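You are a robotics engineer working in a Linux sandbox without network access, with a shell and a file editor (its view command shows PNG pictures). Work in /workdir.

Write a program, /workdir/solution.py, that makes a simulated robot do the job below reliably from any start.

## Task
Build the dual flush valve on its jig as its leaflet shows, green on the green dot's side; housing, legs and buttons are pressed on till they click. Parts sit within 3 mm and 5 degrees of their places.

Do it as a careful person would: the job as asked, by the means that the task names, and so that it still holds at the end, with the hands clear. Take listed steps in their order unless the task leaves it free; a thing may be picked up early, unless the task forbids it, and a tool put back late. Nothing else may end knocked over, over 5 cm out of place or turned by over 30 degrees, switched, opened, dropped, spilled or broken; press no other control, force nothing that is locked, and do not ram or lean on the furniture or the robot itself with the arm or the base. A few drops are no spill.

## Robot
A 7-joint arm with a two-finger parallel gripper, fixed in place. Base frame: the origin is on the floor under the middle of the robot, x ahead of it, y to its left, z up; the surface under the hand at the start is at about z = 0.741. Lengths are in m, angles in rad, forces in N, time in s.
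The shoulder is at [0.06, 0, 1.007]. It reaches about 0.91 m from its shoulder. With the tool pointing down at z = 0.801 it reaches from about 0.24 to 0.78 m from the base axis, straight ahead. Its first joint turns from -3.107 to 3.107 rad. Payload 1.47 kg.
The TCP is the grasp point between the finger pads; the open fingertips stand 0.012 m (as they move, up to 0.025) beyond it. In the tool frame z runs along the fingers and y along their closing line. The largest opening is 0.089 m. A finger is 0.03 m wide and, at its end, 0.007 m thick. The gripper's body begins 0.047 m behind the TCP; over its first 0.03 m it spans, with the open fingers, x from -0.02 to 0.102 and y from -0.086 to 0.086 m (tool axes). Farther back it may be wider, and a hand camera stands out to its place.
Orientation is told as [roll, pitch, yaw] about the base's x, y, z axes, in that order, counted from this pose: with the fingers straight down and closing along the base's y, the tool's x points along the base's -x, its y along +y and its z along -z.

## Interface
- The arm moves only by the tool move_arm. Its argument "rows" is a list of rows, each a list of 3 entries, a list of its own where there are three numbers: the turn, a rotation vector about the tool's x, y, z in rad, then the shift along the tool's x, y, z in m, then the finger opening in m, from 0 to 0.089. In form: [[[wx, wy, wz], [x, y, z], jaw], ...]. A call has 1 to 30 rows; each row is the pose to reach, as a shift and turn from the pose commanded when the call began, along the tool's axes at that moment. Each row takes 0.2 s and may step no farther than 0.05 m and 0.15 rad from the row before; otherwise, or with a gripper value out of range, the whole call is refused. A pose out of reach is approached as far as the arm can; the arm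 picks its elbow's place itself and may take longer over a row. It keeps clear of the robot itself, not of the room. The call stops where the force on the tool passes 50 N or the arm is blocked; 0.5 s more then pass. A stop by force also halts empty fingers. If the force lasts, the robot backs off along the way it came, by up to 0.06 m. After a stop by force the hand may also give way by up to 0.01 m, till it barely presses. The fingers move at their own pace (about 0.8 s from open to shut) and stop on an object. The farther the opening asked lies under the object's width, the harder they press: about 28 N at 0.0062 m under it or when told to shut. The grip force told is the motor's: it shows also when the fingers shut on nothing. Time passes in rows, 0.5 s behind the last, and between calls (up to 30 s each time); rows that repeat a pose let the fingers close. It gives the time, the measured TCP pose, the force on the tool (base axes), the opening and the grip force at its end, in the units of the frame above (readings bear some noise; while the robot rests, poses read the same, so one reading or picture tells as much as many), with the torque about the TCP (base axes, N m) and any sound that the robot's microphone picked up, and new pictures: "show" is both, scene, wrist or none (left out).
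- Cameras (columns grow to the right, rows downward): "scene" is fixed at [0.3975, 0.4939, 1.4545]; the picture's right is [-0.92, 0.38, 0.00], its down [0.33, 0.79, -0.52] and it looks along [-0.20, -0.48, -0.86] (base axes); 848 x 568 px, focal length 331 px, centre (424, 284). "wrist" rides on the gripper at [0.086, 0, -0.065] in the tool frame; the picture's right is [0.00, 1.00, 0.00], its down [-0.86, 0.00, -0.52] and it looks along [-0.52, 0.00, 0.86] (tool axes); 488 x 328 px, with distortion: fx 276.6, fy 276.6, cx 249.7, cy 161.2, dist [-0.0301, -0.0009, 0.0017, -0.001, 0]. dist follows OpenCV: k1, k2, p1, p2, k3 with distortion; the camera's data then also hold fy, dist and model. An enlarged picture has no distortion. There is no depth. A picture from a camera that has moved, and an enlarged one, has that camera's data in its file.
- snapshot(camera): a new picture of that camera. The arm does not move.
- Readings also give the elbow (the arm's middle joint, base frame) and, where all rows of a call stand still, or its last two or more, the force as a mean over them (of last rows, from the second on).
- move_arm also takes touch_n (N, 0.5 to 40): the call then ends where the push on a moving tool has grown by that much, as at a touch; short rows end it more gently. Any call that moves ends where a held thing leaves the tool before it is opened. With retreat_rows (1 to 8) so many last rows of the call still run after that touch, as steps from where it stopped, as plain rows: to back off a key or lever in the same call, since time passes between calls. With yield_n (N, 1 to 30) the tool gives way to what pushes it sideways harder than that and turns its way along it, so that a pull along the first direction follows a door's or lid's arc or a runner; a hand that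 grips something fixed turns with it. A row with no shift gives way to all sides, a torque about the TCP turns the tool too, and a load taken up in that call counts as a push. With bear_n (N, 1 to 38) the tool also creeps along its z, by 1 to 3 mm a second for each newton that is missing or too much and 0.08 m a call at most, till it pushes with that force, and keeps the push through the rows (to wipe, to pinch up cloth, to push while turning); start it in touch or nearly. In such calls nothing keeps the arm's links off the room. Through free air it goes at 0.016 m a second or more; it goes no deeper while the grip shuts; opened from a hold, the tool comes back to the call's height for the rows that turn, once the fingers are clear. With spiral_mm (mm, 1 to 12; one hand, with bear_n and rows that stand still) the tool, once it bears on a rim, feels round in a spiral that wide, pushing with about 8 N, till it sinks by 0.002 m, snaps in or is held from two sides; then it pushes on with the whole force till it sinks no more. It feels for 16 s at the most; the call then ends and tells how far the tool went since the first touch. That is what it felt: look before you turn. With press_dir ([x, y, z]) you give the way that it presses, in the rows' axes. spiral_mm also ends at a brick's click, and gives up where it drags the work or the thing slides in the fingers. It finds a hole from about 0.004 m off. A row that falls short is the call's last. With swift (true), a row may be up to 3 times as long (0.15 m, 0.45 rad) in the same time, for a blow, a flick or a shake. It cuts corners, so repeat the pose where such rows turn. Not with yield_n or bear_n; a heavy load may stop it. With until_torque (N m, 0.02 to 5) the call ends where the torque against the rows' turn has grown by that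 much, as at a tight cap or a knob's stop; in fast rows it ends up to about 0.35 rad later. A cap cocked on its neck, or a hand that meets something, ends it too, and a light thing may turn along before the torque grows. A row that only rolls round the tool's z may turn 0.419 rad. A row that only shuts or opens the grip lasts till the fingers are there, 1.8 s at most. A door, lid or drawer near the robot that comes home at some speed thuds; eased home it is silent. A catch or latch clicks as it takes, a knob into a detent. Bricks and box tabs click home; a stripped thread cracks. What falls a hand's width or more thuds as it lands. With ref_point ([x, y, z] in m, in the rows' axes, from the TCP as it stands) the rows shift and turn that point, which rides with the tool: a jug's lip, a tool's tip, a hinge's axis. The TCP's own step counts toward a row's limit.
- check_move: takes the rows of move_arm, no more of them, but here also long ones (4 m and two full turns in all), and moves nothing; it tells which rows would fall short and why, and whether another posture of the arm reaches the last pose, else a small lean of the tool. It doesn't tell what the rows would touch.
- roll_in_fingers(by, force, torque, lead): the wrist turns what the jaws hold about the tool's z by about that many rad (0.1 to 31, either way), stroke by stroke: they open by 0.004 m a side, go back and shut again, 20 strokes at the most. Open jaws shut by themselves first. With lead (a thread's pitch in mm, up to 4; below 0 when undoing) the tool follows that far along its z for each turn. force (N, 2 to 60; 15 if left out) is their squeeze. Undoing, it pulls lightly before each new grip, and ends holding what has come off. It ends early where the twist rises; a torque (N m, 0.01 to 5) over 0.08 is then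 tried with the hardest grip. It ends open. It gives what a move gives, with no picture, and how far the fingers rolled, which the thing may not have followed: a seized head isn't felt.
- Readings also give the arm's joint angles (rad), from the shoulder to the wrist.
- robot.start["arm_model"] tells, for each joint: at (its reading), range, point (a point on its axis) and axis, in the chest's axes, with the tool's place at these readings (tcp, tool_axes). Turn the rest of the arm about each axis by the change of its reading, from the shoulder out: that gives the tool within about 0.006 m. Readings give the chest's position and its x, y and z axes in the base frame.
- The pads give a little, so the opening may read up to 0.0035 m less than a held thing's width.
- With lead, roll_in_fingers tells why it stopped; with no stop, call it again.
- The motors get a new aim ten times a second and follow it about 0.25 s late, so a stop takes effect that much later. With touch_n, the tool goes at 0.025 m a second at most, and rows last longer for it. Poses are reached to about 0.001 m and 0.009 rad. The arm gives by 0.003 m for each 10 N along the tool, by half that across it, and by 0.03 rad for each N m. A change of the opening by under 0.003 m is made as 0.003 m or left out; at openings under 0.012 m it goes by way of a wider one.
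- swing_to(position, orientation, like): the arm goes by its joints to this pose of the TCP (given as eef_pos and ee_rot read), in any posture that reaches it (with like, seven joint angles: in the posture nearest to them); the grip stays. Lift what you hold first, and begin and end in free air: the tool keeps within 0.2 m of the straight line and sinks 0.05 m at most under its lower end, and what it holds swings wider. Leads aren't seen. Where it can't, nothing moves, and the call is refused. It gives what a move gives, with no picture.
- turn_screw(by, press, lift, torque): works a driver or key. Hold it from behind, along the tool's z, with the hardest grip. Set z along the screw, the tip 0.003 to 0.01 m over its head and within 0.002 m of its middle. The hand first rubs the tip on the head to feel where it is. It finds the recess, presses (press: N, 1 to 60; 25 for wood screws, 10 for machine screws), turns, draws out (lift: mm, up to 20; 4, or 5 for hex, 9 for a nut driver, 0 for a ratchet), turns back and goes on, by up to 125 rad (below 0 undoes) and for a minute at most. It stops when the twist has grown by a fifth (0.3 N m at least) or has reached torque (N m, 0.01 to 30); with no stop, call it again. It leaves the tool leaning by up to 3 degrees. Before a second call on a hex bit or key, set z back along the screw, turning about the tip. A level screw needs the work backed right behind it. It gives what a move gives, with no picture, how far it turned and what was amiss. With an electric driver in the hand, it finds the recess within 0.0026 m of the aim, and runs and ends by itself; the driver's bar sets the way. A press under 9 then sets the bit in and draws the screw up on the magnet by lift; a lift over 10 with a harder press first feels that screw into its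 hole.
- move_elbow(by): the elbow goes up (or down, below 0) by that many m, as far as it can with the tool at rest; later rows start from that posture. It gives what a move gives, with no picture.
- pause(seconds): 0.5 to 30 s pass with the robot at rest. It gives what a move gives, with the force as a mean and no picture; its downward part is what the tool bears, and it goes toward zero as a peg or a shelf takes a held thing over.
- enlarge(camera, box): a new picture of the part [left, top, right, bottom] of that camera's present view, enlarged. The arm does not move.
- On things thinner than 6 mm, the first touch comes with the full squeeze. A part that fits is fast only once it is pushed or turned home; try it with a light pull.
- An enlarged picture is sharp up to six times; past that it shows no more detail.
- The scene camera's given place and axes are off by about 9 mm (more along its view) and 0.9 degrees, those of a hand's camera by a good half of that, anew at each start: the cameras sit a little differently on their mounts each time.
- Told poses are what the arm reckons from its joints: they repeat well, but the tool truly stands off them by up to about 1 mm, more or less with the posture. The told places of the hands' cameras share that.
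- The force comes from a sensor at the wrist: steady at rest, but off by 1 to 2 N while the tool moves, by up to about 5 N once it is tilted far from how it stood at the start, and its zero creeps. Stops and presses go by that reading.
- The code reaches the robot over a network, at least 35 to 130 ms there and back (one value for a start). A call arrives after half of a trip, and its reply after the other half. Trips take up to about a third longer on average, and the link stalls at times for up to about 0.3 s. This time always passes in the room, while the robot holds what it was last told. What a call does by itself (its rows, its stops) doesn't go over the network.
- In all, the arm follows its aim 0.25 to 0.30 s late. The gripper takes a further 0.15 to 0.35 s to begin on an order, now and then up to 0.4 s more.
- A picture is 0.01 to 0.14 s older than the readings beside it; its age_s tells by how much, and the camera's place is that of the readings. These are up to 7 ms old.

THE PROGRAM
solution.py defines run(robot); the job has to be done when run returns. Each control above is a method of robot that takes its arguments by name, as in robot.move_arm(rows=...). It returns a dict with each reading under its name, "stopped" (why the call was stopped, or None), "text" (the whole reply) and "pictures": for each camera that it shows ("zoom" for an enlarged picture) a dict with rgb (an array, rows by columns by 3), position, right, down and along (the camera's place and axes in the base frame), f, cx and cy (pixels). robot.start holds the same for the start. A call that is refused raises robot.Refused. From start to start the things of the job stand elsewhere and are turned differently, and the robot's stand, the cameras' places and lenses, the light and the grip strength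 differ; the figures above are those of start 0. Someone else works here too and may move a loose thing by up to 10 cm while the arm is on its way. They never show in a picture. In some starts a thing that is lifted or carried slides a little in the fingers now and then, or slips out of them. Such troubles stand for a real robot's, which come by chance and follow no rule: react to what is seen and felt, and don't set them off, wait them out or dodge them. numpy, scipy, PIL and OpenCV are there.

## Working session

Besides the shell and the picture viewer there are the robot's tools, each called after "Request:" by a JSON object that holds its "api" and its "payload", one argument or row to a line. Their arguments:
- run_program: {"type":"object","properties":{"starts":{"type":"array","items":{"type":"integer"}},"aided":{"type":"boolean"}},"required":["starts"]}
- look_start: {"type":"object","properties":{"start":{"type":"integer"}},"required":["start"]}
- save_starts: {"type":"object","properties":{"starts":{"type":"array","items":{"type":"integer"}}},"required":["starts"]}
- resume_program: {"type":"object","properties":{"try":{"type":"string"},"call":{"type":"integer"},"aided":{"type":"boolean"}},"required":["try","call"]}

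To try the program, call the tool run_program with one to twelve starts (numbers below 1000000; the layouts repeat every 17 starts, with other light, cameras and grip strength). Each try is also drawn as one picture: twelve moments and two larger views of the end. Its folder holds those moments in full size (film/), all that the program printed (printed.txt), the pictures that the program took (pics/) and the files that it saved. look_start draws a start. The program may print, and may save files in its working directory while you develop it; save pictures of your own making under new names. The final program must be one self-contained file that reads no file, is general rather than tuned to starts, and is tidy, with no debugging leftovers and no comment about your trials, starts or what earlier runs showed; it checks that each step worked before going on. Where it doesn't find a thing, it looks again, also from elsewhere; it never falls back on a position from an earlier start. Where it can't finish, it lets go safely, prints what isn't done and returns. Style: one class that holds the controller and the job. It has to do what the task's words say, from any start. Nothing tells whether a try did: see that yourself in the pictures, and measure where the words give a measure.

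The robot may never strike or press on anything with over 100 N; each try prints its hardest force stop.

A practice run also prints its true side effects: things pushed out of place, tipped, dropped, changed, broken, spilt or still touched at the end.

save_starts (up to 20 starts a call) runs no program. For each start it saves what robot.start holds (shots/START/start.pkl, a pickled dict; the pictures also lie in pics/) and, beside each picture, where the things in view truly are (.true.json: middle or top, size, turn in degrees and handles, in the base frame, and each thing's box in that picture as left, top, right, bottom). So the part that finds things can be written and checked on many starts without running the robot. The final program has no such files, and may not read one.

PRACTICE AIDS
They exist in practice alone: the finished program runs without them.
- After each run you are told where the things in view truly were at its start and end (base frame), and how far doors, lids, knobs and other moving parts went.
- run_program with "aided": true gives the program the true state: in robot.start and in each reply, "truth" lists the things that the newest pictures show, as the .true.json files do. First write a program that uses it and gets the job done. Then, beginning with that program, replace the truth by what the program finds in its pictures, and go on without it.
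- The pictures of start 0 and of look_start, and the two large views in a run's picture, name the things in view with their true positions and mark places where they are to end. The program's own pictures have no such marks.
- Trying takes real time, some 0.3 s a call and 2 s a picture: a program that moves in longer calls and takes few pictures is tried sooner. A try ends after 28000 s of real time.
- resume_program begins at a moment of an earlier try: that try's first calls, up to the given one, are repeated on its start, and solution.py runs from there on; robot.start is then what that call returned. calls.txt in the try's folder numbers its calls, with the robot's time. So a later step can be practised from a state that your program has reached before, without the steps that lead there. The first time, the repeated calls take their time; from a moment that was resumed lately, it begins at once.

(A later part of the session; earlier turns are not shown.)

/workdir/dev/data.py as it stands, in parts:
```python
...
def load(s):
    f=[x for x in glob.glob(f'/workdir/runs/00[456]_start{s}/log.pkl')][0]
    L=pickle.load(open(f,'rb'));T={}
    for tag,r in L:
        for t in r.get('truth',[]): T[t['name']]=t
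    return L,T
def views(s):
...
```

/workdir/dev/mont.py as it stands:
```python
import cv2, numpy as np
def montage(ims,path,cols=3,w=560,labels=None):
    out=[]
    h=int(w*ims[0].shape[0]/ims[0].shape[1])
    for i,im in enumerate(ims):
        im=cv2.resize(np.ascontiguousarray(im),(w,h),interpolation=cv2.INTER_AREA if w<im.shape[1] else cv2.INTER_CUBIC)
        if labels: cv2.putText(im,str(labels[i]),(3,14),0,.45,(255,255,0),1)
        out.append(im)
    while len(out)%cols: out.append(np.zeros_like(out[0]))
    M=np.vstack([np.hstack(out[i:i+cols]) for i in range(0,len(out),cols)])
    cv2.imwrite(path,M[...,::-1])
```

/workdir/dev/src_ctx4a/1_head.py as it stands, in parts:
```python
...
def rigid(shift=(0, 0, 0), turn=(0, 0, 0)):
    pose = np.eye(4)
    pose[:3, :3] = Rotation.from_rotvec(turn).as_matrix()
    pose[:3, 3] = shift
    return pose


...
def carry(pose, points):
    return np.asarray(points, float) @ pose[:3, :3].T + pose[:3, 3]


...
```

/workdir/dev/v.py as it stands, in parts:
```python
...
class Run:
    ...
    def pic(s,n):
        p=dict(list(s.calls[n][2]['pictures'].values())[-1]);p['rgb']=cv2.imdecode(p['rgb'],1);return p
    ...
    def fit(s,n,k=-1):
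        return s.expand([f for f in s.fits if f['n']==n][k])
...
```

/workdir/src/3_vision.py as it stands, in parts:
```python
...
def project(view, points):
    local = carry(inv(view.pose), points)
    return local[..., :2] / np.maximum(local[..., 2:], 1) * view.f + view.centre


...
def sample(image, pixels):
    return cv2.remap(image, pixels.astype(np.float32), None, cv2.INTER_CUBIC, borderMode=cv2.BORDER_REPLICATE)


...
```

```bash
cd /workdir && sed -n 421,820p src/4_job.py
```

```text
            tool = rigid(10 * unit((over[:3, 3] - self.shoulder) * (1, 1, 0))) @ tool
        self.travel(tool)
        if self.jaw < 89:
            self.set_jaw(89)
        if height > 450:
            self.unwind()

    def find_jig(self):
        ahead = self.azimuth(self.tool)
        self.jaw = 89
        self.move(raised(self.tool, max(1090 - self.tool[2, 3], 0)))
        for radius, turn in product((520, 400), (0, -0.45, 0.45, -0.9, 0.9, -1.35, 1.35)):
            azimuth = np.clip(ahead + turn, -2, 2)
            place = (*(self.shoulder[:2] + radius * np.array([np.cos(azimuth), np.sin(azimuth)])), 1130)
            self.move(tool_pose(place, azimuth + np.pi, LOOK_DOWN))
            view = self.look()
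            for found in detect(view, SHAPES["jig"], 740, None, 15):
                LOG("jig", radius, turn, found.support, found.share)  #D
                self.white = np.median(spot_colours(view, carry(found.pose, SHAPES["jig"].spots["white"])), axis=0)
                return found.pose, view
        raise Setback("the jig is nowhere to be seen")

    def calibrate(self):
        """Finds the jig, and learns from it and from the fingers how the camera really sits on the hand."""
        jig, first_view = self.find_jig()
        jig_views, finger_views = [first_view], []
        for height, turn, opening in ((270, -1.25, 89), (170, -1, 60), (200, -0.5, 30), (170, 0, 89)):
            self.jaw = opening
            self.move(self.drawn_in(tool_pose(carry(jig, (0, 0, height)), yaw_of(jig) + turn * np.pi)))
            jig_views.append(self.look(carry(jig, circle(0, 0, 40, 75, 12))))
            if opening < 89:
                finger_views.append(self.look(carry(self.tool, edge_points(finger_edges(opening))[0]), 45))
                finger_views[-1].blockers = []
        view, form = finger_views[-1], finger_edges(finger_views[-1].opening)
        guesses = [fit([view], form, nudged(view.tool, view.pose, (0, 0, depth, 0, 0, 0)), (18, 18, 0, 0, 0, 0),
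                       (20, 20, 20, 0, 0, 0), view.pose).pose for depth in range(-16, 17, 4)]
        fingers = max((fit([view], form, guess, (4, 4, 4, 0, 0, 0), (20, 20, 20, 0, 0, 0)) for guess in guesses),
                      key=lambda found: found.support)
        step = inv(view.told) @ view.tool @ inv(fingers.pose) @ view.told
        for _ in range(4):
            self.mount_error = self.mount_error @ step
            for view in jig_views + finger_views:
                view.pose = view.told @ self.mount_error
            if _ == 0:
                jig = fit([first_view], SHAPES["jig"], jig, (18, 18, 18, 0, 0, 0), (30, 30, 30, 0, 0, 0.1)).pose
            step, jig, supports = solve_mount(jig, jig_views, finger_views)
        LOG("mount", twist(self.mount_error) * [1, 1, 1, 1e3, 1e3, 1e3], np.array(supports), twist(jig), TRUE("jig", jig))  #D
        if min(supports) < 0.5:
            raise Setback("the hand camera could not be calibrated")
        self.places.update(jig=jig, bench=jig)
        self.table = jig[2, 3]

    def on_bench(self, name, pose, view):
        """Whether a thing can stand there: on the free bench top, in sight and clear of all others."""
        x, y, _ = carry(inv(self.places["bench"]), pose[:3, 3])
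        body = carry(pose, SURFACES[name] * (0.8, 0.8, 1))
        return (-470 < x < 500 and -270 < y < 300 and in_sight(view, body, self.things(name)).mean() > 0.5
                and all(distance(form, carry(inv(at), body)) > 0 for form, at in self.things(name)))

    def spot(self, name, views):
        """Enters a loose thing's place, if the pictures show it."""
        found = [(f, view) for view in views for f in detect(view, SHAPES[name], self.table, self.white)
                 if self.on_bench(name, f.pose, view)]
        pegs = [peg for peg in PARTS.keys() - self.mounted - self.fallen if name == "block" and PARTS[peg].peg]
        for f, view in found:
            for peg in pegs:
                seen = fit([view], SHAPES[peg], f.pose @ PARTS[peg].slot, (2, 2, 0, 0, 0, 0), (2, 2, 0, 0, 0, 0),
                           others=[(SHAPES[name], f.pose)])
                f.support += seen.support * colours_agree(view, SHAPES[peg], seen.pose, self.white)
        if found:
            best = max((f for f, _ in found), key=lambda f: f.support)
            self.places[name] = best.pose
            self.places.update({peg: best.pose @ PARTS[peg].slot for peg in pegs})
            LOG(" spot", name, round(best.support, 2), len(found), carry(inv(self.places["jig"]), best.pose[:3, 3]).round(), TRUE(name, best.pose))  #D

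    def supports(self):
        """Points that a fallen part may rest on."""
        top = carry(self.places["bench"], list(product(range(-600, 600, 4), range(-250, 290, 4), [0])))
        return np.vstack([top, self.obstacles("bench", "leaflet")])

    def sits(self, name, views):
        """Whether pictures show a part on its seat."""
        spec, seat, others = PARTS[name], self.places["jig"] @ PARTS[name].seat, self.things(name)
        found = fit(views, spec.form, seat, (3, 3, 0, 0, 0, 0), (3, 3, 3, 0.05, 0.05, 0.05 * (not spec.round)),
                    seat @ spec.middle, others)
        LOG("NOTE sits", FIT(found, seat, views, name, others))  #D
        return (found.support > 0.55 and norm(middle_of(name, found.pose) - middle_of(name, seat)) < 3.5
                and sum(colours_agree(view, spec.form, found.pose, self.white, others) for view in views) > 1)

    def inspect(self, name, place):
        """Looks at a place from three sides, and enters how a part sits or lies there, if it does."""
        frame, views = upright(place, self.azimuth(rigid(place))), []
        for offset in (-65, 112, 0), (130, 0, 0), (-65, -112, 0):
            self.hover(carry(frame, offset), 325 + (place[2] - self.table) / 2)
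            views.append(self.look(circle(*place, radius_of(name) + 10, 12), 8))
        self.places.pop(name, None)
        seat = self.places["jig"] @ PARTS[name].seat
        if norm(place - middle_of(name, seat)) < 20 and self.sits(name, views):
            self.places[name] = seat
            self.mounted.add(name)
            return
        supports = self.supports()
        supports = supports[np.argsort(norm((supports - place)[:, :2], axis=1))[:500]]
        found = find_fallen(name, views, supports, self.places, self.white)
        LOG("NOTE inspect", name, found.merit, round(np.degrees(tilt_of(found.pose))), TRUE(name, found.pose), FIT(found, found.pose, views, name, self.things())[:0])  #D
        if found.merit > 0.78:
            pose = turned_over(PARTS[name], found.pose) if PARTS[name].reversible and found.pose[2, 2] < 0 else found.pose
            flat = laid_flat(name, pose, self.table)
            self.places[name] = flat if np.abs(carry(flat - pose, HULLS[name].points)).max() < 2.2 else pose
            self.fallen.add(name)

    def search(self, name, views):
        """Follows up the likeliest trace of a fallen part."""
        supports = self.supports()
        for lead in (place for sought, place in self.false_leads if sought == name):
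            supports = supports[norm((supports - lead)[:, :2], axis=1) > 30]
        found = find_fallen(name, views, supports, self.places, self.white)
        place = middle_of(name, found.pose)
        LOG("NOTE search", name, found.merit, carry(inv(self.places["jig"]), place).round())  #D
        if found.merit > 0.5:
            self.inspect(name, place)
            self.false_leads.append((name, place))

    def survey(self):
        """Finds all loose things anew, from further places as long as any is missing."""
        standing = [name for name in ("block", "housing", "bridge", "bezel", "float", "seal ring", "plunger",
                                      "green button", "blue button", "ring weight")
                    if name not in self.mounted | self.fallen]
        bench, views, inspected, self.false_leads = self.places["bench"], [], set(), []
        for count, spot in enumerate(SURVEY_SPOTS, 1):
            self.hover(carry(bench, (*spot, 0)), 490)
            views.append(self.overview())
            if count < (4 if self.fallen else 3):
                continue
            self.places = {name: self.places[name] for name in {"jig", "bench"} | self.mounted | inspected}
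            self.places["leaflet"] = find_leaflet(views, bench).pose
            for name in standing:
                if name not in inspected:
                    self.spot(name, views)
            for name in PARTS:
                if name not in self.places and (name in self.fallen or count > 5):
                    self.search(name, views)
                    inspected |= {name} & self.places.keys()
            if self.places.keys() >= {"block", *PARTS}:
                return

    def measure(self, name, view, span=6):
        """Corrects a resting thing's place by a close picture. Tells whether the picture bears it out."""
        pose, others = self.places[name], self.things(name)
        form, tilted = seen_as(name, pose), tilt_of(pose) > 0.1
        span = min(span, 3) if name in self.fallen else span
        turn = span / 60 if form.lines or tilted else 0
        middle = upright(carry(pose, SURFACES[name].mean(0)), yaw_of(pose))
        spreads = (9, 9, 0.4 * (view.pose[2, 2] > -0.75), 0, 0, 3 * turn)
        found = fit([view], form, pose, (span, span, 0, 0, 0, turn), spreads, middle, others)
        LOG("  measure", name, FIT(found, pose, [view], name, others, middle), TRUE(name, found.pose))  #D
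        if found.support < (0.4 if tilted else 0.55) or found.share < 0.2:
            return False
        self.places[name] = found.pose
        return True

    # ------------------------------------------------------------ handling

    def check_hold(self, stop=None):
        if self.held and (self.opening < self.held.opening - 2 or "left the tool" in str(stop)):
            name, self.held = self.held.name, None
            self.fallen.add(name)
            seat = self.places["jig"] @ PARTS[name].seat
            if norm((self.tool - seat)[:2, 3]) < 30:
                self.places[name] = seat
            raise Setback(f"the {name} slipped out of the fingers")

    def look_at_hold(self):
        """Sees whether the held part has slid or swung in the fingers, and corrects its pose in the hand."""
        name, pose, others = self.held.name, self.tool @ self.held.pose, self.things()
        view, spec, form = self.look_at(name, pose, 20), PARTS[name], seen_as(name, pose)
        height = min(carry(inv(self.held.pose), (0, 0, 15))[2], spec.top - 3)
        pads = upright(carry(pose, (0, 0, height)), yaw_of(self.tool))
        steady = fit([view], form, pose, np.zeros(6), (0.15, 0.3, 0.5, 0.003, 0.01, 0.003), pads, others)
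        across = 5 * np.sin(tilt_of(self.tool))
        slid = fit([view], form, steady.pose, (across * (not spec.peg), 0, 8, 0, 0.12, 0),
                   (0.15 + across / 2, 0.3, 5, 0.003, 0.1, 0.003), pads, others)
        found = slid if slid.support > steady.support + 0.03 else steady
        LOG("  in hand", FIT(found, pose, [view], name, others, pads), steady.support, slid.support, TRUE(name, found.pose))  #D
        if found.support > 0.45:
            self.held.pose = inv(self.tool) @ found.pose

    def pick(self, name, grip):
        planned, self.jaw = self.places[name], grip.opening
        self.tried_grips.append(grip.tool)
        self.travel(grip.above)
        if not self.measure(name, self.look_at(name, planned, 25)):
            if name not in self.fallen:
                del self.places[name]
            raise Setback(f"the {name} is no longer where it was")
        change = self.places[name] @ inv(planned)
        tool, above = change @ grip.tool, change @ grip.above
        way = self.line(above, tool, 4.5)
        if tilt_of(planned) > 0.1:
            way = way[:-1] + self.line(way[-2], raised(tool, -1), 1.2)
        self.follow(self.line(self.tool, above, 4) + way, touch_n=4)
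        if self.tool[2, 3] > tool[2, 3] + 3:
            self.move(above, 5)
            raise Setback(f"the hand met something on its way to the {name}")
        self.set_jaw(grip.stance.width - (6 if name == "seal ring" else 14))
        LOG("  gripped", self.opening, _D.calls[-1][2]["grasp_force"], self.force, twist(inv(tool) @ self.tool)[:3])  #D
        off_centre = middle_of(name, inv(self.tool) @ change @ grip.turned)[1]
        self.places[name] = rigid(-off_centre * self.tool[:3, 1]) @ change @ grip.turned
        if abs(self.opening - grip.stance.width + 1) > 3 or not (
                self.measure(name, self.look_at(name, self.places[name]), 4) or name in self.fallen):
            self.set_jaw(grip.opening)
            self.move(above, 5)
            raise Setback(f"the fingers did not get a proper hold of the {name}")
        source = self.places.pop(name)
        self.held = Record(name=name, pose=inv(self.tool) @ source, opening=self.opening, stance=grip.stance,
                           source=source, lift=grip.lift)
        self.move(raised(self.tool, grip.lift), 5)

    def shove(self, name):
        start, end = self.plan_shove(name)
        self.fallen.add(name)
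        self.tried_grips.append(start)
        self.jaw = 0
        self.travel(raised(start, 40))
        self.move(start, 3, touch_n=4)
        if self.tool[2, 3] < start[2, 3] + 3:
            self.move(raised(end, self.tool[2, 3] - end[2, 3]), 3, touch_n=8)
            pushed = (self.tool - start)[:3, 3] * (1, 1, 0)
            self.places[name] = rigid(pushed - 4 * unit(pushed)) @ self.places[name]
        self.move(raised(self.tool, 40), 8)

    def carry_to(self, goal):
        """Carries the held part low over the bench, and lifts it only near its goal."""
        points, away = self.obstacles(), (self.tool - goal)[:3, 3] * (1, 1, 0)
        near = rigid(unit(away) * min(norm(away), 160)) @ goal
        headroom = lowest(goal @ self.held.pose, SURFACES[self.held.name]) - self.table - 25
        for low in (raised(near, -down) for down in np.arange(headroom, 20, -20)):
            if self.strain(low) == 0 and self.clearance(low, self.opening, points, self.held) > 20:
                return self.travel(low, goal)
        return self.travel(goal)

    def let_go(self):
        """Opens the fingers and draws them up clear of the part."""
        name, pose, self.held = self.held.name, self.tool @ self.held.pose, None
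        self.places[name] = pose
        self.set_jaw(self.opening + 8)
        top = carry(pose, SURFACES[name])[:, 2].max()
        self.move(raised(self.tool, top + 9 - lowest(self.tool, tip_corners(self.opening))), 7)

    def aim_at_guides(self, name):
        """The jig's pose as the things that guide the held part stand now."""
        spec, jig = PARTS[name], self.places["jig"]
        view = self.look(np.vstack([carry(self.places[guide], SURFACES[guide]) for guide in spec.guides]))
        view.blockers.append((spec.form, self.tool @ self.held.pose))
        shifts = []
        for guide in spec.guides:
            if view.pose[2, 2] < -0.6:
                self.measure(guide, view, 2)
            nominal = PARTS[guide].seat if guide in PARTS else np.eye(4)
            shifts.append((self.places[guide] @ inv(nominal) @ spec.seat - jig @ spec.seat)[:3, 3] * (1, 1, 0))
        return rigid(np.mean(shifts, axis=0)) @ jig

    def lower(self, seat, stroke, let_go_height=lambda: 0):
        """Lowers the held part by touch and lets it go; where it lands on a rim, it tries again close by."""
        held = self.held
        for hop in HOPS:
            tool, drop = seat @ inv(held.pose), let_go_height()
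            tool = rigid(carry(upright((0, 0, 0), yaw_of(tool)), (*hop, 0))) @ tool
            self.settle(raised(tool, stroke + 4), held.pose[:3, 3])
            self.move(raised(self.tool, -stroke - 4 + (drop or -7)), 1.6, touch_n=6 if stroke > 8 else 3)
            height = (self.tool @ held.pose)[2, 3] - seat[2, 3]
            LOG("  lowered", hop, self.force @ self.places["jig"][:3, :3], (self.tool @ held.pose - seat)[:3, 3] @ self.places["jig"][:3, :3], TRUE(held.name, seat))  #D
            if height < drop + 4:
                return self.let_go()
            self.move(raised(self.tool, max(stroke - height, 0) + 4), 4)
            self.look_at_hold()
        raise Setback(f"the {held.name} does not go down to its place")

    def insert(self, name):
        spec, seat = PARTS[name], self.plan_seat(name)
        self.carry_to(raised(self.places["jig"] @ seat @ inv(self.held.pose), spec.stroke + 30))
        self.look_at_hold()
        self.lower(self.aim_at_guides(name) @ seat, spec.stroke, self.let_go_height)
        self.places[name] = self.places["jig"] @ spec.seat
        self.mounted.add(name)

    def set_down(self, rest, stroke=2):
        self.travel(raised(rest @ inv(self.held.pose), stroke + 12))
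        self.look_at_hold()
        self.lower(rest, stroke)

    def put_back(self):
        """Returns the held part to where it was taken from; failing that, lets it go as low as it will go."""
        self.fallen.add(self.held.name)
        try:
            self.set_down(self.held.source, self.held.lift - 6)
        except Setback as setback:
            print(setback)
        if self.held:
            self.held = None
            self.move(raised(self.tool, self.table - self.tool[2, 3]), 3, touch_n=4)
            self.set_jaw(self.opening + 8)
            self.move(raised(self.tool, 60), 8)

    def press(self, name):
        """Presses on a part's top with the fingertips till it clicks, without pushing it sideways."""
        self.set_jaw(31 if name == "housing" else 0)
        tip, top = (0, 0, fingertip(self.jaw)), carry(self.places[name], (0, 0, PARTS[name].top))
        ready = tool_pose(top + (0, 0, tip[2] + 7), lean_and_yaw(self.tool)[1])
        if norm((ready - self.tool)[:3, 3]) > 60:
            self.travel(raised(ready, 10))
        self.settle(ready, tip)
        rest, spot, pushed = self.force, carry(self.tool, tip), np.zeros(3)
        inward = unit((self.shoulder - top) * (1, 1, 0))
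        self.move(raised(self.tool, -5), 2)
        while not self.clicked and (self.force - rest)[2] < 40 and pushed[2] > -40:
            sideways = 0.15 * (self.force - rest) + 0.5 * (spot - carry(self.tool, tip)) + 0.3 * inward
            shift = np.array([*sideways[:2], -2.5])
            if not self.follow([rigid(shift / 2) @ self.tool, rigid(shift) @ self.tool]):
                break
            pushed += shift
            LOG("  pressed", (carry(self.tool, tip) - top) @ self.places["jig"][:3, :3], (self.force - rest) @ self.places["jig"][:3, :3], sideways @ self.places["jig"][:3, :2])  #D
        eased = rigid(-pushed) @ self.tool
        self.follow(self.line(self.tool, eased, 5) + self.line(eased, raised(eased, 14), 7))
        if not self.clicked:
            raise Setback(f"the {name} did not click")

    def check_seat(self, name):
        if not self.measure(name, self.look_at(name, self.places[name]), 3):
            self.mounted.remove(name)
            self.fallen.add(name)
            raise Setback(f"the {name} does not seem to sit right")

    def locate(self, name):
        """Makes sure that a part's place is known; one that has fallen is looked at anew each time."""
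        if abs(self.joints[2]) >= 1.5:
            self.hover(carry(self.places["bench"], (0, -130, 0)), 490)
        if name in self.fallen - self.mounted and name in self.places:
            self.inspect(name, middle_of(name, self.places[name]))
        if name not in self.places:
            self.survey()
        if name not in self.places:
            raise Setback(f"the {name} is nowhere to be seen")

    def advance(self, name):
        """Takes a part one step further: into the open, towards upright, or onto its seat. Tells if it is done."""
        self.locate(name)
        if name not in self.mounted:
            grip, tilt = self.plan_grip(name), tilt_of(self.places[name])
            if not grip:
                self.shove(name)
                return False
            self.pick(name, grip)
            if grip.stance.short or tilt > 0.1 and not PARTS[name].peg:
                self.set_down(self.plan_rest())
                return False
            self.insert(name)
            self.check_seat(name)
        if PARTS[name].clicks and not self.clicked:
            self.press(name)
            self.check_seat(name)
        return True

    def mount(self, name):
        """Works on a part till it is on its seat. Tells whether that came about."""
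        self.tried_grips, self.clicked, setbacks = [], False, []
        for _ in range(14):
            LOG("==", name, _)  #D
            try:
                if self.advance(name):
                    self.fallen.discard(name)
                    return True
            except (Setback, self.robot.Refused) as setback:
                print(setback)
                LOG("SETBACK", setback)  #D
                setbacks.append(str(setback))
                if self.held:
                    self.put_back()
                if setbacks.count(str(setback)) > (1 if "nowhere" in str(setback) else 3):
                    break
        return False

    def build(self):
        to_do = list(PARTS)
        try:
            self.calibrate()
            while to_do and self.mount(to_do[0]):
                to_do.pop(0)
            self.move(self.drawn_in(raised(self.tool, max(self.table + 300 - self.tool[2, 3], 0))), 20)
        except (Setback, self.robot.Refused) as setback:
            print(setback)
        print("Not mounted: " + ", ".join(to_do) if to_do else "The valve is built.")


def run(robot):
    ValveBuilder(robot).build()
```

```bash
cd /workdir/dev && cat harness.py exp4.py lg.sh v.py sm.py; ./lg.sh 015_start7 538 612
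```

```text
# ---- development harness
import pickle as _pk, time as _time, traceback as _tb
np.set_printoptions(precision=2, suppress=True, linewidth=200)
_D = Record(out=None, calls=[], fits=[], truth={}, t=0, n=0, views={})
_NM = {'seal ring':'seal ring','plunger':'plunger tube','float':'yellow float','ring weight':'ring weight','housing':'valve housing','block':'drilled block','bridge':'black bridge','bezel':'button bezel','green button':'large flush button','blue button':'small flush button','jig':'valve base','green rod':'green push rod','blue rod':'blue push rod','first leg':'bridge leg','second leg':'bridge leg','leaflet':'leaflet'}
def LOG(*a):
    text = ' '.join('%.2f' % x if isinstance(x, float) else ' '.join(str(x).split()).replace('[ ', '[') if isinstance(x, np.ndarray) else str(x) for x in a)
    if _D.out: _D.out.write(f'{_D.n} {text}\n'); _D.out.flush()
    elif getattr(_D, 'echo', 0): print(_D.n, text)
def TRUE(name, pose):
    ts = _D.truth.get(_NM.get(name))
    if not ts: return ''
    es = [((middle_of(name, pose) if name in PARTS else carry(pose, (0, 0, t['size'][2] * 500))) - 1000 * np.array(t['centre']), t) for t in ts]
    e, t = min(es, key=lambda x: norm(x[0]))
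    return 'T(%.1f %.1f %.1f tilt %s)' % (*e, t.get('tilt'))
def FIT(found, guess, views, name, others, frame=None):
    frame = guess if frame is None else frame
    _D.fits.append(dict(n=_D.n, name=name, pose=found.pose, guess=guess, frame=frame, support=found.support, others=[([k for k in SHAPES if SHAPES[k] is f][0], p) for f, p in others],
        views=[dict(call=v.call, pose=v.pose, tool=v.tool, opening=v.opening, blockers=[(vars(f), p) for f, p in v.blockers]) for v in views]))
    d = twist(inv(frame) @ found.pose @ inv(guess) @ frame)
    return 's%.2f v%.2f d(%.2f %.2f %.2f|%.0f %.0f %.0f)' % (found.support, found.share, *d[:3], *d[3:] * 1e3)
_make_view = make_view
def make_view(picture):
    v = _make_view(picture); v.call = _D.n; return v
class _Spy:
    def __init__(s, robot): s._r = robot; s.start = robot.start; s.Refused = robot.Refused; s._note('start', {}, robot.start)
    def _note(s, name, kw, r):
        _D.n = len(_D.calls); r = dict(r)
        r['pictures'] = {k: {**p, 'rgb': cv2.imencode('.png', p['rgb'])[1]} for k, p in r.get('pictures', {}).items()}
        _D.calls.append((name, kw, r)); _D.t = r.get('time_s', _D.t)
        if r.get('truth'):
            _D.truth = {}
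            for t in r['truth']: _D.truth.setdefault(t['name'], []).append(t)
        if r.get('stopped') and 'touch' not in str(r['stopped']): LOG('    STOP', str(r['stopped'])[:150])
        for k in r:
            if 'sound' in k or 'heard' in k: LOG('    SOUND', k, r[k])
    def __getattr__(s, name):
        def call(**kw):
            r = getattr(s._r, name)(**kw); s._note(name, kw, r); return r
        return call
_run = run
def run(robot):
    _D.out = open('log.txt', 'w'); t0 = _time.time()
    try: _run(_Spy(robot))
    except Exception: LOG(_tb.format_exc()); print(_tb.format_exc()[-120:])
    LOG('END real %.0f cpu %.0f' % (_time.time() - t0, _time.process_time()))
    _pk.dump(dict(calls=_D.calls, fits=_D.fits), open('log.pkl', 'wb'))

# dev only: opens the fingers during some carries, to exercise the recovery code
def _run(robot):
    rng=np.random.default_rng(int(robot.start['pictures']['wrist']['rgb'].sum())%100000)
    b=ValveBuilder(robot);todo={n for n in PARTS if rng.random()<{'seal ring':.15,'ring weight':.2,'float':.3}.get(n,.4)}
    carry_to=b.carry_to
    def dropping(goal):
        name=b.held.name
        if name not in todo: return carry_to(goal)
        todo.discard(name);P=[]
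        b.follow=lambda poses:P.extend(poses) or False
        try: carry_to(goal)
        except Setback: pass
        del b.follow
        k=int(rng.integers(3,len(P)+2));o=b.tool;P+=[P[-1]]*5
        if k>20: b.follow(P[:k-15]);o=P[k-16];P=P[k-15:];k=15
        st=[twist(inv(o)@p) for p in P[:k+3]];w=b.opening+7
        b.read(robot.move_arm(rows=[[x[3:].tolist(),(x[:3]/1e3).tolist(),(b.jaw if j<k-2 else w)/1e3] for j,x in enumerate(st)]))
        b.set_jaw(w);LOG('NOTE DROP',carry(inv(b.places['jig']),b.tool[:3,3]).round());b.check_hold('left the tool')
    b.carry_to=dropping
    b.calibrate()
    for name in list(PARTS):
        if not b.mount(name):
            LOG('NOTE GAVE UP');PARTS.pop(name);b.fallen.discard(name)
            if 'leg' in name or name in('bridge','plunger','bezel'): break
    b.move(b.drawn_in(raised(b.tool,100)))
#!/bin/bash
# lg.sh RUN from to
awk -v a=$2 -v b=$3 '($1+0>=a && $1+0<=b) || $1+0==0' /workdir/runs/$1/log.txt | grep -v -e route -e 'changed by' -e pressed | cut -c1-${4:-130} | sed 's/|-\?0 -\?0 -\?0)/)/;s/ tilt 0//;s/  */ /g'
from core import *
from mont import montage
import pickle,sys,glob
class Run:
    def __init__(s,name):
        d=pickle.load(open(glob.glob(f'/workdir/runs/*{name}/log.pkl')[-1],'rb'));s.calls=d['calls'];s.fits=d['fits']
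    def pic(s,n):
        p=dict(list(s.calls[n][2]['pictures'].values())[-1]);p['rgb']=cv2.imdecode(p['rgb'],1);return p
    def view(s,d):
        v=make_view(s.pic(d['call']));v.pose=d['pose'];v.tool=d['tool'];v.opening=d['opening'];v.blockers=[(Record(**f),p) for f,p in d['blockers']];v.call=d['call'];return v
    def fit(s,n,k=-1):
        return s.expand([f for f in s.fits if f['n']==n][k])
    def expand(s,f):
        f=Record(**f);f.views=[s.view(d) for d in f.views];f.others=[(SHAPES[n],p) for n,p in f.others];f.form=seen_as(f.name,f.pose);return f
if __name__=='__main__':
    ims=[];lab=[];W=420;cols=3;raw=0
    for a in sys.argv[1:]:
        if '_' in a: r=Run(a)
        elif a[0]=='w': W=int(a[1:])
        elif a[0]=='c': cols=int(a[1:])
        elif a=='raw': raw=1-raw
        else:
            n=int(a);fs=[r.expand(f) for f in r.fits if f['n']==n]
            if fs and len(fs[-1].views)>1:
                for v in fs[-1].views: ims.append(draw(v,[] if raw else [(fs[-1].form,fs[-1].pose,fs[-1].others)]));lab.append(a)
                continue
            im=draw(fs[0].views[0],[(f.form,f.pose,f.others) for f in {f.name:f for f in fs}.values()]) if fs and not raw else r.pic(n)['rgb']
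            lab.append(f'{a} {im.shape[1]}x{im.shape[0]}');ims.append(im)
    montage(ims,'/workdir/dev/a.png',min(cols,len(ims)),W,lab)
# compact summary of anything unusual in runs
import sys,glob,re,os
for d in sorted(sum((glob.glob(f'/workdir/runs/{a}*') for a in sys.argv[1:]),[])):
    out=[];cur='';low=0;pf=None
    def add(n,t): out.append(f'{n}:{t}')
    for l in open(d+'/log.txt').read().splitlines():
        w=l.split()
        if not w: continue
        if not w[0].isdigit():
            if 'Error' in l: out.append(l[:120])
            continue
        n=w[0];t=' '.join(w[1:])
        if w[1]=='==' or w[1]=='END':
            if low>1: add(n,f'{cur} {low} hops')
            low=0
            if w[1]=='==': cur=' '.join(w[2:-1])
            else: add(n,t)
        elif w[1]=='lowered': low+=1
        elif w[1]=='pressed': pf=re.findall(r'\[([^\]]*)\]',t)[1].split()
        elif w[1] in('SETBACK','UNVERIFIED','STOP','NOTE') and 'changed by' not in t and 'left the tool' not in t: add(n,t.replace('SETBACK the','!')[:80]+(' '+cur)*(w[1]!='SETBACK'))
        elif w[1]=='SOUND' and w[3] not in('None','snap'): add(n,' '.join(w[3:]))
        elif w[1] in('measure','in'):
            s=float(re.search(r' s(\d\.\d+)',t)[1]);D=[float(x) for x in re.search(r'd\(([^)]*)\)',t)[1].replace('|',' ').split()];T=re.search(r'T\((\S+) (\S+) (\S+)',t)
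            if s<.6 or w[1]=='in' and (abs(D[2])>1.2 or abs(D[4])>25) or T and max(abs(float(x)) for x in T.groups())>2.2: add(n,(t+' '+cur*(w[1]=='in')).replace('measure','m').replace(' tilt 0',''))
        elif w[1]=='route' and float(w[5])<-.1: add(n,t)
    print(os.path.basename(d),' | '.join(out));
540 measure bezel s0.77 v1.00 d(0.80 -0.13 -0.00) T(-0.3 -0.5 -0.8)
542 gripped 38.00 28.00 [-0.2 0.7 0.3] [-0.01 0.16 -0.31]
543 measure bezel s0.73 v0.82 d(0.17 -0.32 -0.00|-0 0 -1) T(-0.2 -0.8 -0.8)
546 in hand s0.76 v0.82 d(0.06 0.06 -0.23|-0 11 2) 0.76 0.77 T(0.3 -0.1 -1.2)
547 measure bridge s0.82 v0.29 d(0.39 -0.10 -0.00|-0 -0 3) T(-0.5 0.1 -0.3)
549 lowered (0, 0) [-0.36 0.35 0.8 ] [0. 0.7 0.07] T(-0.5 -0.9 -0.8)
552 measure bezel s0.77 v0.87 d(0.73 0.94 -0.00|0 0 8) T(0.1 -0.3 -0.8)
552 == green button 0
552 grip plan [0.04 0. 1.61 50. 0. 14. 0. 0. 0. ]
554 measure green button s0.94 v1.00 d(1.70 0.47 -0.00) T(-0.2 0.9 -0.3)
556 gripped 26.70 27.80 [0. 0.9 0.3] [-0.2 0.17 -0.12]
557 measure green button s0.93 v0.88 d(0.23 -0.27 0.00) T(-0.3 -0.3 -0.3)
558 seat plan [-1.78 0. 11.54]
561 in hand s0.90 v0.88 d(-0.01 0.02 -0.05|-0 -1 0) 0.90 0.90 T(-0.5 0.2 -0.6)
562 measure bezel s0.89 v0.40 d(-0.20 -0.14 -0.00|-0 -0 -4) T(-0.2 -0.3 -0.8)
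566 lowered (0, 0) [-0.57 0.14 1.1 ] [-0.49 1.26 -0.07] T(-0.9 -1.5 -0.3)
569 measure green button s0.89 v1.00 d(-0.14 1.47 -0.00) T(-0.8 0.5 -0.3)
590 SETBACK the green button did not click
590 == green button 1
611 SETBACK the green button did not click
611 == green button 2
```

```bash
cd /workdir/dev && awk '$1>=569 && $1<=592' ../runs/015_start7/log.txt | cut -c1-120; ./lg.sh 015_start7 421 503; python3 - <<'E'
import pickle
d=pickle.load(open('/workdir/runs/015_start7/log.pkl','rb'))
for n in (445,480,490,500,503,531,547,552,562,569,653,657,757):
    r=d['calls'][n][2]
    for t in r.get('truth') or []:
        if 'rod' in t['name'] or 'large' in t['name'] or 'bezel' in t['name'] or 'bridge' in t['name'] and 'black' in t['name']: print(n,t['name'],t['centre'],t.get('tilt'))
E
```

```text
569   measure green button s0.89 v1.00 d(-0.14 1.47 -0.00|-0 0 -0) T(-0.8 0.5 -0.3 tilt 0)
575   pressed [-0.73 -0.1 0.39] [0.28 -0. 2.7 ] [-0.14 -0.23]
576   pressed [-1.01 0.11 0.29] [0.42 -0. 5.5 ] [-0.09 -0.45]
577   pressed [-0.66 0.14 0.19] [-0.15 -0.01 7.7 ] [0.07 -0.55]
578   pressed [-0.84 -0.55 0.09] [-0.01 -0.15 10. ] [-0.19 -0.57]
579   pressed [-1.01 0.33 0.09] [0.28 -0.44 13.6 ] [-0.08 -0.25]
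580   pressed [-1.08 -0.38 -0.11] [0.41 -0.16 15.8 ] [0.05 -0.73]
581   pressed [-0.65 -0.14 -0.2 ] [0.06 -0.38 19.3 ] [0.1 -0.33]
582   pressed [-0.94 -0.11 -0.2 ] [0.27 -0.16 21.2 ] [-0.17 -0.48]
583   pressed [-0.87 0.1 -0.2 ] [0.2 -0.81 24.5 ] [0.01 -0.46]
584   pressed [-1.01 0.27 -0.3 ] [0.13 -1.44 26.8 ] [-0.04 -0.67]
585   pressed [-0.84 -0.27 -0.3 ] [-0.16 -0.6 28.9 ] [0.02 -0.85]
586   pressed [-0.77 0.01 -0.4 ] [-0.02 -1.17 32.4 ] [-0.11 -0.45]
587   pressed [-0.89 -0.06 -0.39] [-0.09 -0.82 34.9 ] [-0.12 -0.68]
588   pressed [-1.09 -0.1 -0.39] [0.26 -1.17 38. ] [-0.07 -0.59]
589   pressed [-0.86 -0.15 -0.39] [-0.02 -1.18 40.2 ] [0.08 -0.62]
590 SETBACK the green button did not click
590 == green button 1
421 NOTE inspect green rod 1.50 90 T(-1.1 0.3 -0.2 tilt 90) 
421 grip plan [38.65 1.01 0.55 4.27 0. 14. 0. 0. 0.56]
424 measure green rod s0.80 v1.00 d(-0.32 -0.44 -0.00) T(-0.9 -0.2 -0.4 tilt 90)
426 gripped 8.00 28.20 [-0.1 -0.4 -0.2] [-0.42 -0.29 -0.44]
427 measure green rod s0.92 v0.32 d(0.80 -0.09 0.37|0 0 11) T(0.3 0.6 -0.0 tilt 90)
428 seat plan [-1.49 0. 8.11]
431 in hand s0.72 v0.66 d(-0.13 -0.36 0.50|2 -1 -0) 0.72 0.72 T(-1.2 0.1 1.0 tilt 180)
432 measure bridge s0.90 v0.13 d(-0.42 -0.29 0.00|-0 0 1) T(-1.2 0.6 -0.3)
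434 lowered (0, 0) [-1.28 0.56 1. ] [-0.15 0.09 42.71] T(-0.4 0.3 -41.8 tilt 180)
437 measure green rod s0.66 v0.43 d(-1.07 0.27 0.00) T(-1.4 1.3 -0.8 tilt 180)
437 == blue rod 0
437 grip plan [9.96 0.22 -0.94 38.69 0. 14. 0. 0. 0.22]
438 elbow [-0.1 1. 1.05 1.13 0.18 1.47 -1.68] [0.22 0.79 0.38 1.1 0.69 1.61 -1.91] 3.70 0.33
441 measure blue rod s0.87 v0.67 d(1.36 1.10 -0.00) T(-0.9 0.9 -0.8)
443 gripped 6.00 26.70 [0.2 0.6 1.3] [-0.1 -0.21 -0.6 ]
444 measure blue rod s0.89 v0.29 d(-0.14 0.23 0.00) T(-0.7 1.0 -0.8)
445 seat plan [-1.62 3.14 7.47]
446 SOUND heard thud
447 NOTE DROP [102. 16. 277.]
447 SETBACK the blue rod slipped out of the fingers
447 == blue rod 1
448 elbow [1.01 0.68 -0.56 1.03 0.13 1.46 1.34] [1.01 0.68 -0.56 1.03 0.13 1.46 1.34] 1.30 0.10
461 elbow [1.02 -0.22 -0.59 1.95 -0.19 0.84 0.13] [1.02 -0.22 -0.59 1.95 -0.19 0.84 0.13] 1.20 0.62
467 elbow [0.84 0.53 -0.53 1.1 0.33 1.03 -0.15] [0.68 0.49 -0.27 1.11 0.16 1.01 -0.08] 1.50 1.46
472 spot block 0.96 24 [192. 49. 0.] 
472 spot bezel 0.86 12 [232. -108. 0.] T(-1.1 1.1 -0.8)
472 spot green button 0.81 2 [339. -92. 0.] T(-1.6 1.8 -0.3)
472 spot blue button 0.80 3 [232. -36. 0.] T(-2.4 1.3 -0.3)
472 NOTE search blue rod 1.25 [137. -19. 3.]
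478 NOTE inspect blue rod 1.52 91 T(-0.7 0.9 -0.8 tilt 90) 
478 grip plan [20.84 1.01 -1.33 15.32 0. 14. 0. 0. 0.56]
481 measure blue rod s0.85 v1.00 d(0.30 0.28 0.33|-0 0 1) T(-0.3 0.9 0.0 tilt 90)
483 gripped 6.00 27.20 [-0.7 0.1 2.8] [0.04 0.09 0.02]
484 measure blue rod s0.82 v0.41 d(-2.11 -0.12 0.24|0 -0 -7) T(1.2 -0.7 0.3 tilt 90)
485 seat plan [-1.73 3.14 5.8 ]
488 in hand s0.78 v0.55 d(-0.03 0.07 0.16|1 -4 0) 0.78 0.78 T(-0.2 0.2 1.1 tilt 180)
489 measure bridge s0.86 v0.05 d(0.08 -0.26 -0.00|0 0 3) T(-0.9 0.2 -0.3)
491 lowered (0, 0) [1.27 -0.14 2.9 ] [-0.05 0.24 20.5 ] T(-1.1 -0.4 -18.8 tilt 180)
494 measure blue rod s0.67 v0.44 d(1.26 -0.10 0.00) T(0.3 -0.2 -0.8 tilt 180)
494 == bezel 0
494 grip plan [0.75 0. 2.32 19.04 0. 14. 0. 0. 0. ]
495 elbow [1.59 0.9 -0.84 1.22 -0.38 1.42 1.8 ] [1.26 0.77 -0.25 1.17 -0.79 1.58 1.98] 1.50 1.33
498 measure bezel s0.72 v1.00 d(1.81 0.03 -0.00|-0 0 -3) T(0.6 0.3 -0.8)
500 gripped 38.00 27.70 [-0.1 0.7 0.4] [-0.28 0.21 0.29]
501 measure bezel s0.73 v0.82 d(-0.28 -0.06 -0.00|-0 -0 -10) T(-0.6 0.6 -0.8)
503 SOUND heard thud
445 black bridge [0.507, 0.432, 0.9] 0
445 green push rod [0.494, 0.445, 0.889] 180
445 blue push rod [0.737, 0.295, 0.814] 0
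445 button bezel [0.593, 0.19, 0.754] 0
445 large flush button [0.68, 0.125, 0.759] 0
480 black bridge [0.507, 0.432, 0.9] 0
480 green push rod [0.494, 0.445, 0.889] 180
480 blue push rod [0.59, 0.32, 0.75] 90
480 button bezel [0.593, 0.19, 0.754] 0
480 large flush button [0.68, 0.125, 0.759] 0
490 black bridge [0.507, 0.432, 0.9] 0
490 green push rod [0.494, 0.445, 0.889] 180
490 blue push rod [0.519, 0.419, 0.947] 180
490 button bezel [0.593, 0.19, 0.754] 0
490 large flush button [0.68, 0.125, 0.759] 0
500 black bridge [0.507, 0.432, 0.9] 0
500 green push rod [0.494, 0.445, 0.889] 180
500 blue push rod [0.519, 0.419, 0.889] 180
500 button bezel [0.594, 0.19, 0.754] 0
500 large flush button [0.68, 0.125, 0.759] 0
503 black bridge [0.507, 0.432, 0.9] 0
503 green push rod [0.494, 0.445, 0.889] 180
503 blue push rod [0.519, 0.419, 0.889] 180
503 button bezel [0.47, 0.27, 0.754] 0
503 large flush button [0.68, 0.125, 0.759] 0
531 black bridge [0.507, 0.432, 0.9] 0
531 green push rod [0.494, 0.445, 0.889] 180
531 blue push rod [0.519, 0.419, 0.889] 180
531 button bezel [0.47, 0.27, 0.754] 0
531 large flush button [0.68, 0.125, 0.759] 0
547 black bridge [0.507, 0.432, 0.9] 0
547 green push rod [0.494, 0.445, 0.889] 180
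547 blue push rod [0.519, 0.419, 0.889] 180
547 button bezel [0.506, 0.433, 0.961] 0
547 large flush button [0.68, 0.125, 0.759] 0
552 black bridge [0.507, 0.432, 0.9] 0
552 green push rod [0.495, 0.445, 0.889] 180
552 blue push rod [0.519, 0.419, 0.889] 180
552 button bezel [0.507, 0.433, 0.915] 0
552 large flush button [0.68, 0.125, 0.759] 0
562 black bridge [0.507, 0.432, 0.9] 0
562 green push rod [0.495, 0.445, 0.889] 180
562 blue push rod [0.519, 0.419, 0.889] 180
562 button bezel [0.507, 0.433, 0.915] 0
562 large flush button [0.495, 0.446, 0.969] 0
569 black bridge [0.508, 0.432, 0.9] 0
569 green push rod [0.495, 0.446, 0.889] 180
569 blue push rod [0.52, 0.42, 0.889] 179
569 button bezel [0.507, 0.433, 0.915] 0
569 large flush button [0.495, 0.446, 0.927] 0
653 black bridge [0.507, 0.432, 0.9] 0
653 green push rod [0.495, 0.446, 0.889] 179
653 blue push rod [0.52, 0.42, 0.889] 179
653 button bezel [0.507, 0.433, 0.915] 0
653 large flush button [0.495, 0.446, 0.927] 1
657 black bridge [0.507, 0.432, 0.9] 0
657 green push rod [0.495, 0.446, 0.889] 179
657 blue push rod [0.52, 0.42, 0.889] 179
657 button bezel [0.507, 0.433, 0.915] 0
657 large flush button [0.495, 0.446, 0.927] 1
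757 black bridge [0.507, 0.432, 0.9] 0
757 green push rod [0.495, 0.446, 0.889] 179
757 blue push rod [0.52, 0.42, 0.889] 179
757 button bezel [0.507, 0.433, 0.915] 0
757 large flush button [0.495, 0.446, 0.927] 1
```

```bash
cd /workdir/dev && python3 v.py 015_start7 raw w520 c3 421 478 424 481 427
```

```text
(no output)
```

View /workdir/dev/a.png

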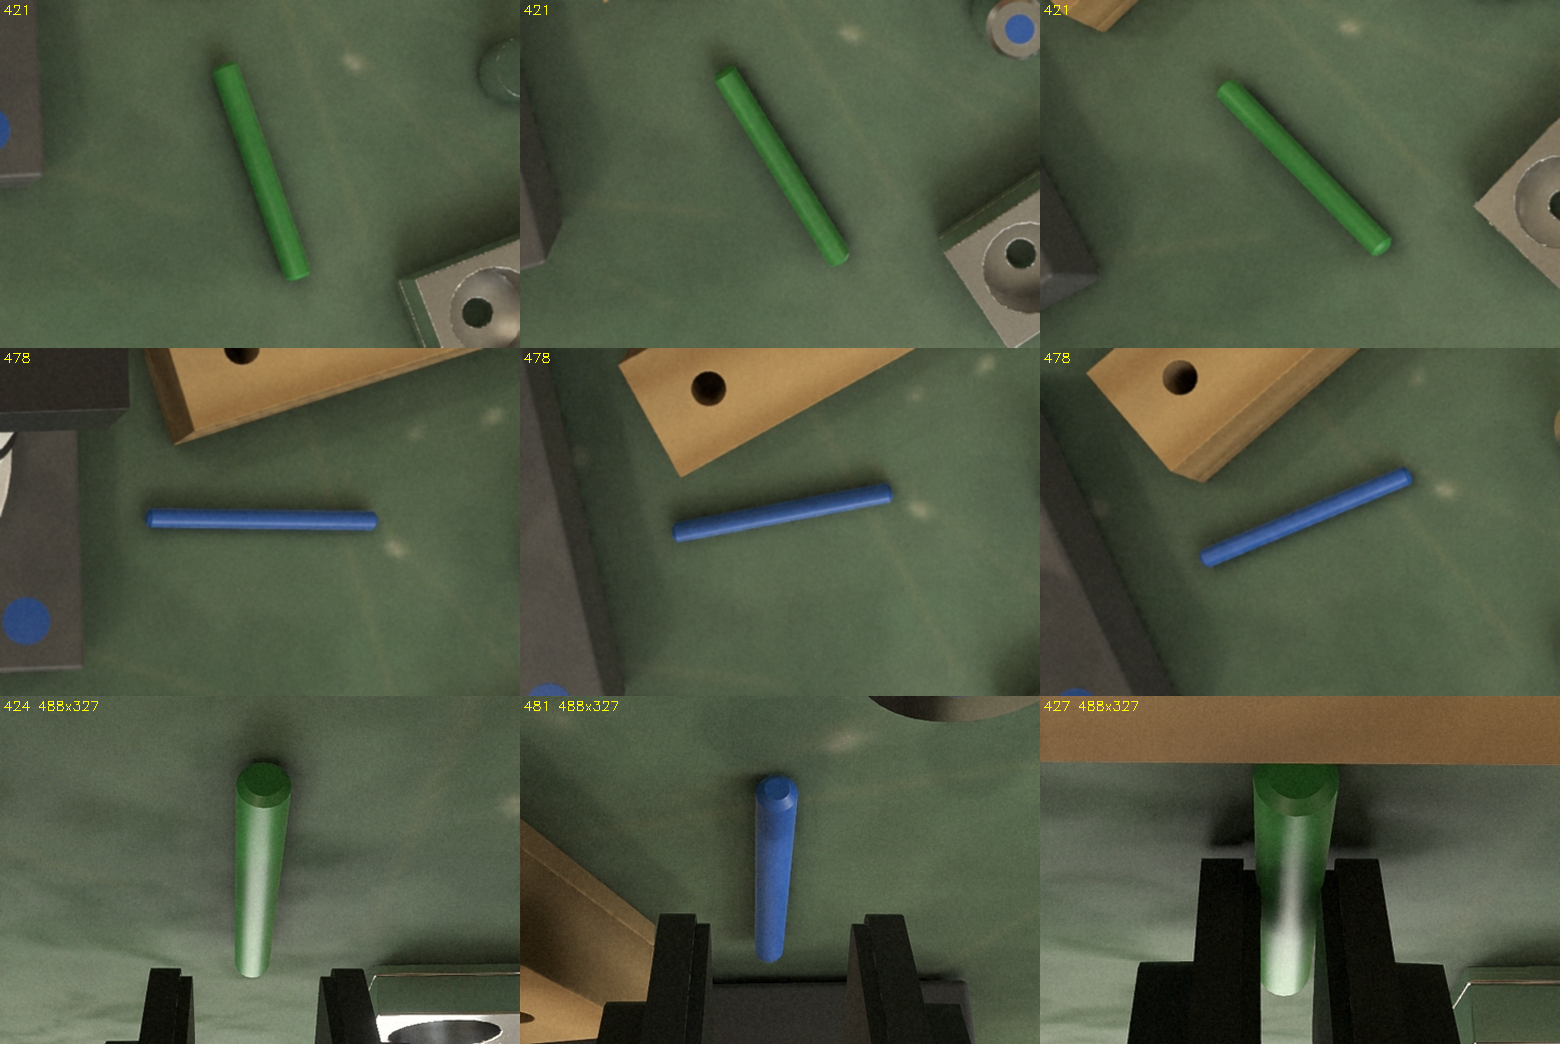

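```bash
cd /workdir/dev && grep -n "rod" ../runs/015_start7/log.txt | grep measure | cut -c1-80; grep "rod" ../runs/015_start1/log.txt | grep measure | cut -c1-80;  python3 v.py 015_start7 raw w520 c3 437 494 386 444 015_start1 354 373
```

```text
290:384   measure green rod s0.80 v0.68 d(1.31 0.31 -0.00|-0 0 -0) T(-0.3 0.4 -0
292:387   measure green rod s0.86 v0.39 d(-0.08 -0.33 -0.00|-0 0 0) T(-0.4 0.4 -
319:424   measure green rod s0.80 v1.00 d(-0.32 -0.44 -0.00|-0 0 -0) T(-0.9 -0.2
322:427   measure green rod s0.92 v0.32 d(0.80 -0.09 0.37|0 0 11) T(0.3 0.6 -0.0
329:437   measure green rod s0.66 v0.43 d(-1.07 0.27 0.00|-0 0 -0) T(-1.4 1.3 -0
334:441   measure blue rod s0.87 v0.67 d(1.36 1.10 -0.00|-0 0 0) T(-0.9 0.9 -0.8
336:444   measure blue rod s0.89 v0.29 d(-0.14 0.23 0.00|0 0 0) T(-0.7 1.0 -0.8 
362:481   measure blue rod s0.85 v1.00 d(0.30 0.28 0.33|-0 0 1) T(-0.3 0.9 0.0 t
364:484   measure blue rod s0.82 v0.41 d(-2.11 -0.12 0.24|0 -0 -7) T(1.2 -0.7 0.
371:494   measure blue rod s0.67 v0.44 d(1.26 -0.10 0.00|-0 -0 0) T(0.3 -0.2 -0.
324   measure green rod s0.77 v0.68 d(0.14 0.26 -0.00|0 -0 0) T(0.2 -0.2 -0.5 ti
327   measure green rod s0.85 v0.41 d(-0.27 -0.39 -0.00|-0 0 -0) T(0.1 -0.9 -0.5
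342   measure green rod s0.91 v1.00 d(2.62 -0.37 0.09|-0 -0 1) T(-1.5 2.3 1.1 ti
345   measure green rod s0.58 v0.34 d(2.65 -0.40 0.09|-0 -0 17) T(-3.3 4.3 1.2 t
354   measure green rod s0.61 v0.43 d(-0.31 -0.53 0.00|0 -0 0) T(0.4 -0.6 -0.5 t
358   measure blue rod s0.91 v0.67 d(-0.70 0.33 -0.00|0 -0 0) T(0.5 0.1 -0.5 til
361   measure blue rod s0.83 v0.38 d(-0.24 0.04 -0.00|-0 -0 -0) T(-0.0 0.6 -0.5 
374   measure blue rod s0.79 v0.43 d(0.48 0.47 -0.00|-0 -0 -0) T(-0.1 -0.0 -0.5 Traceback (most recent call last):
  File "/workdir/dev/v.py", line 27, in <module>
    im=draw(fs[0].views[0],[(f.form,f.pose,f.others) for f in {f.name:f for f in fs}.values()]) if fs and not raw else r.pic(n)['rgb']
                                                                                                                       ~~~~~^^^
  File "/workdir/dev/v.py", line 8, in pic
    p=dict(list(s.calls[n][2]['pictures'].values())[-1]);p['rgb']=cv2.imdecode(p['rgb'],1);return p
           ~~~~~~~~~~~~~~~~~~~~~~~~~~~~~~~~~~~~~~~~^^^^
IndexError: list index out of range
```

```bash
cd /workdir/dev && python3 v.py 015_start7 raw w520 c3 437 494 387 015_start1 354 374 361
```

```text
(no output)
```

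View /workdir/dev/a.png

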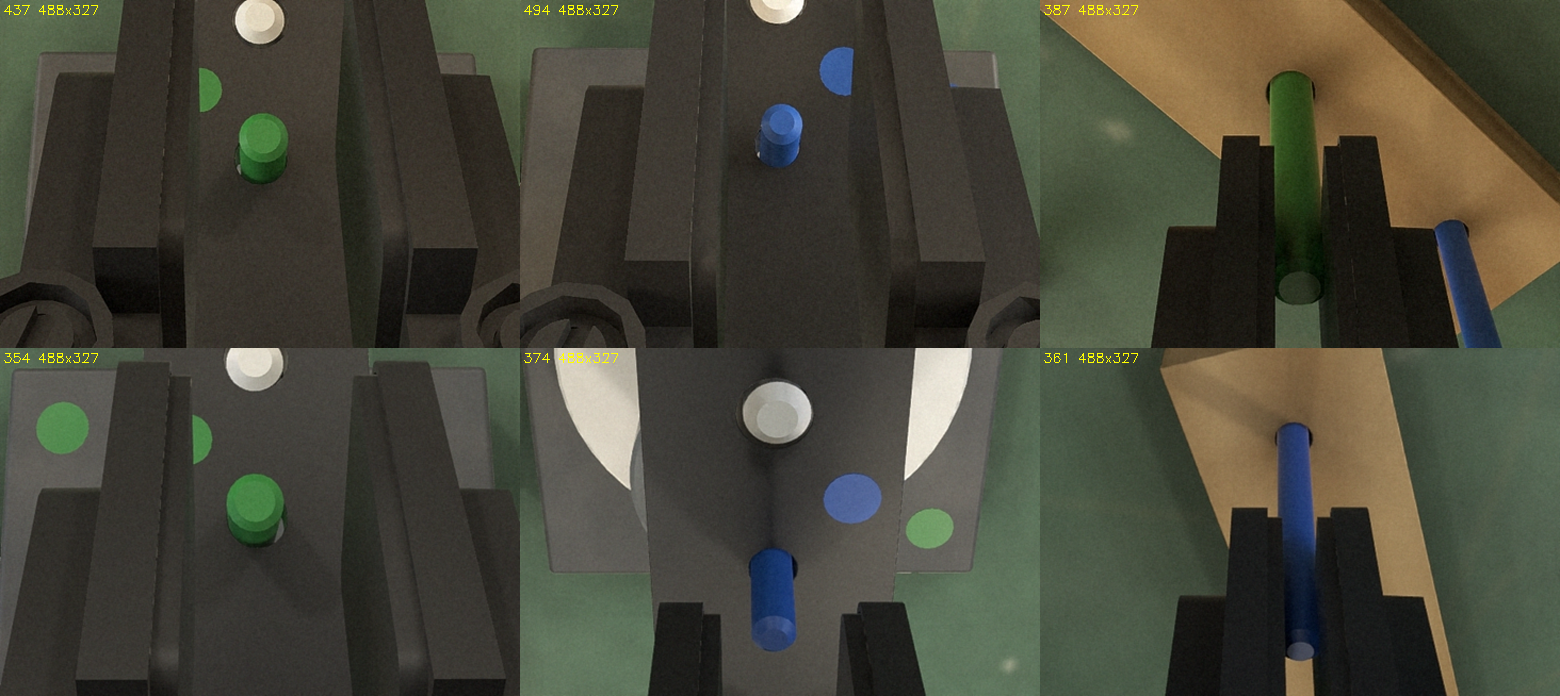

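```bash
cd /workdir/dev && cat > t29.py <<'E'
from v import *
ims=[];lab=[]
for run,n,R in (('015_start7',437,4),('015_start1',354,4),('015_start7',424,4),('015_start7',494,3),('015_start1',374,3),('015_start7',481,3)):
    r=Run(run);f=r.fit(n);v=f.views[0]
    ends=[f.pose@rigid((0,0,73)),f.pose@rigid(turn=(np.pi,0,0))]
    e=max(ends,key=lambda e:carry(inv(e),v.pose[:3,3])[2])
    g=np.linspace(-6,6,480);x,y=np.meshgrid(g,g)
    im=sample(r.pic(n)['rgb'],project(v,carry(e,np.dstack([x,y,0*x]))))
    im=np.clip(im*(230/im.max()),0,255).astype(np.uint8)
    ims.append(im);lab.append(f'{run} {n} px={norm(e[:3,3]-v.pose[:3,3])/v.f:.3f}')
montage(ims,'a.png',3,480,lab)
E
python3 t29.py
```

```text
(no output)
```

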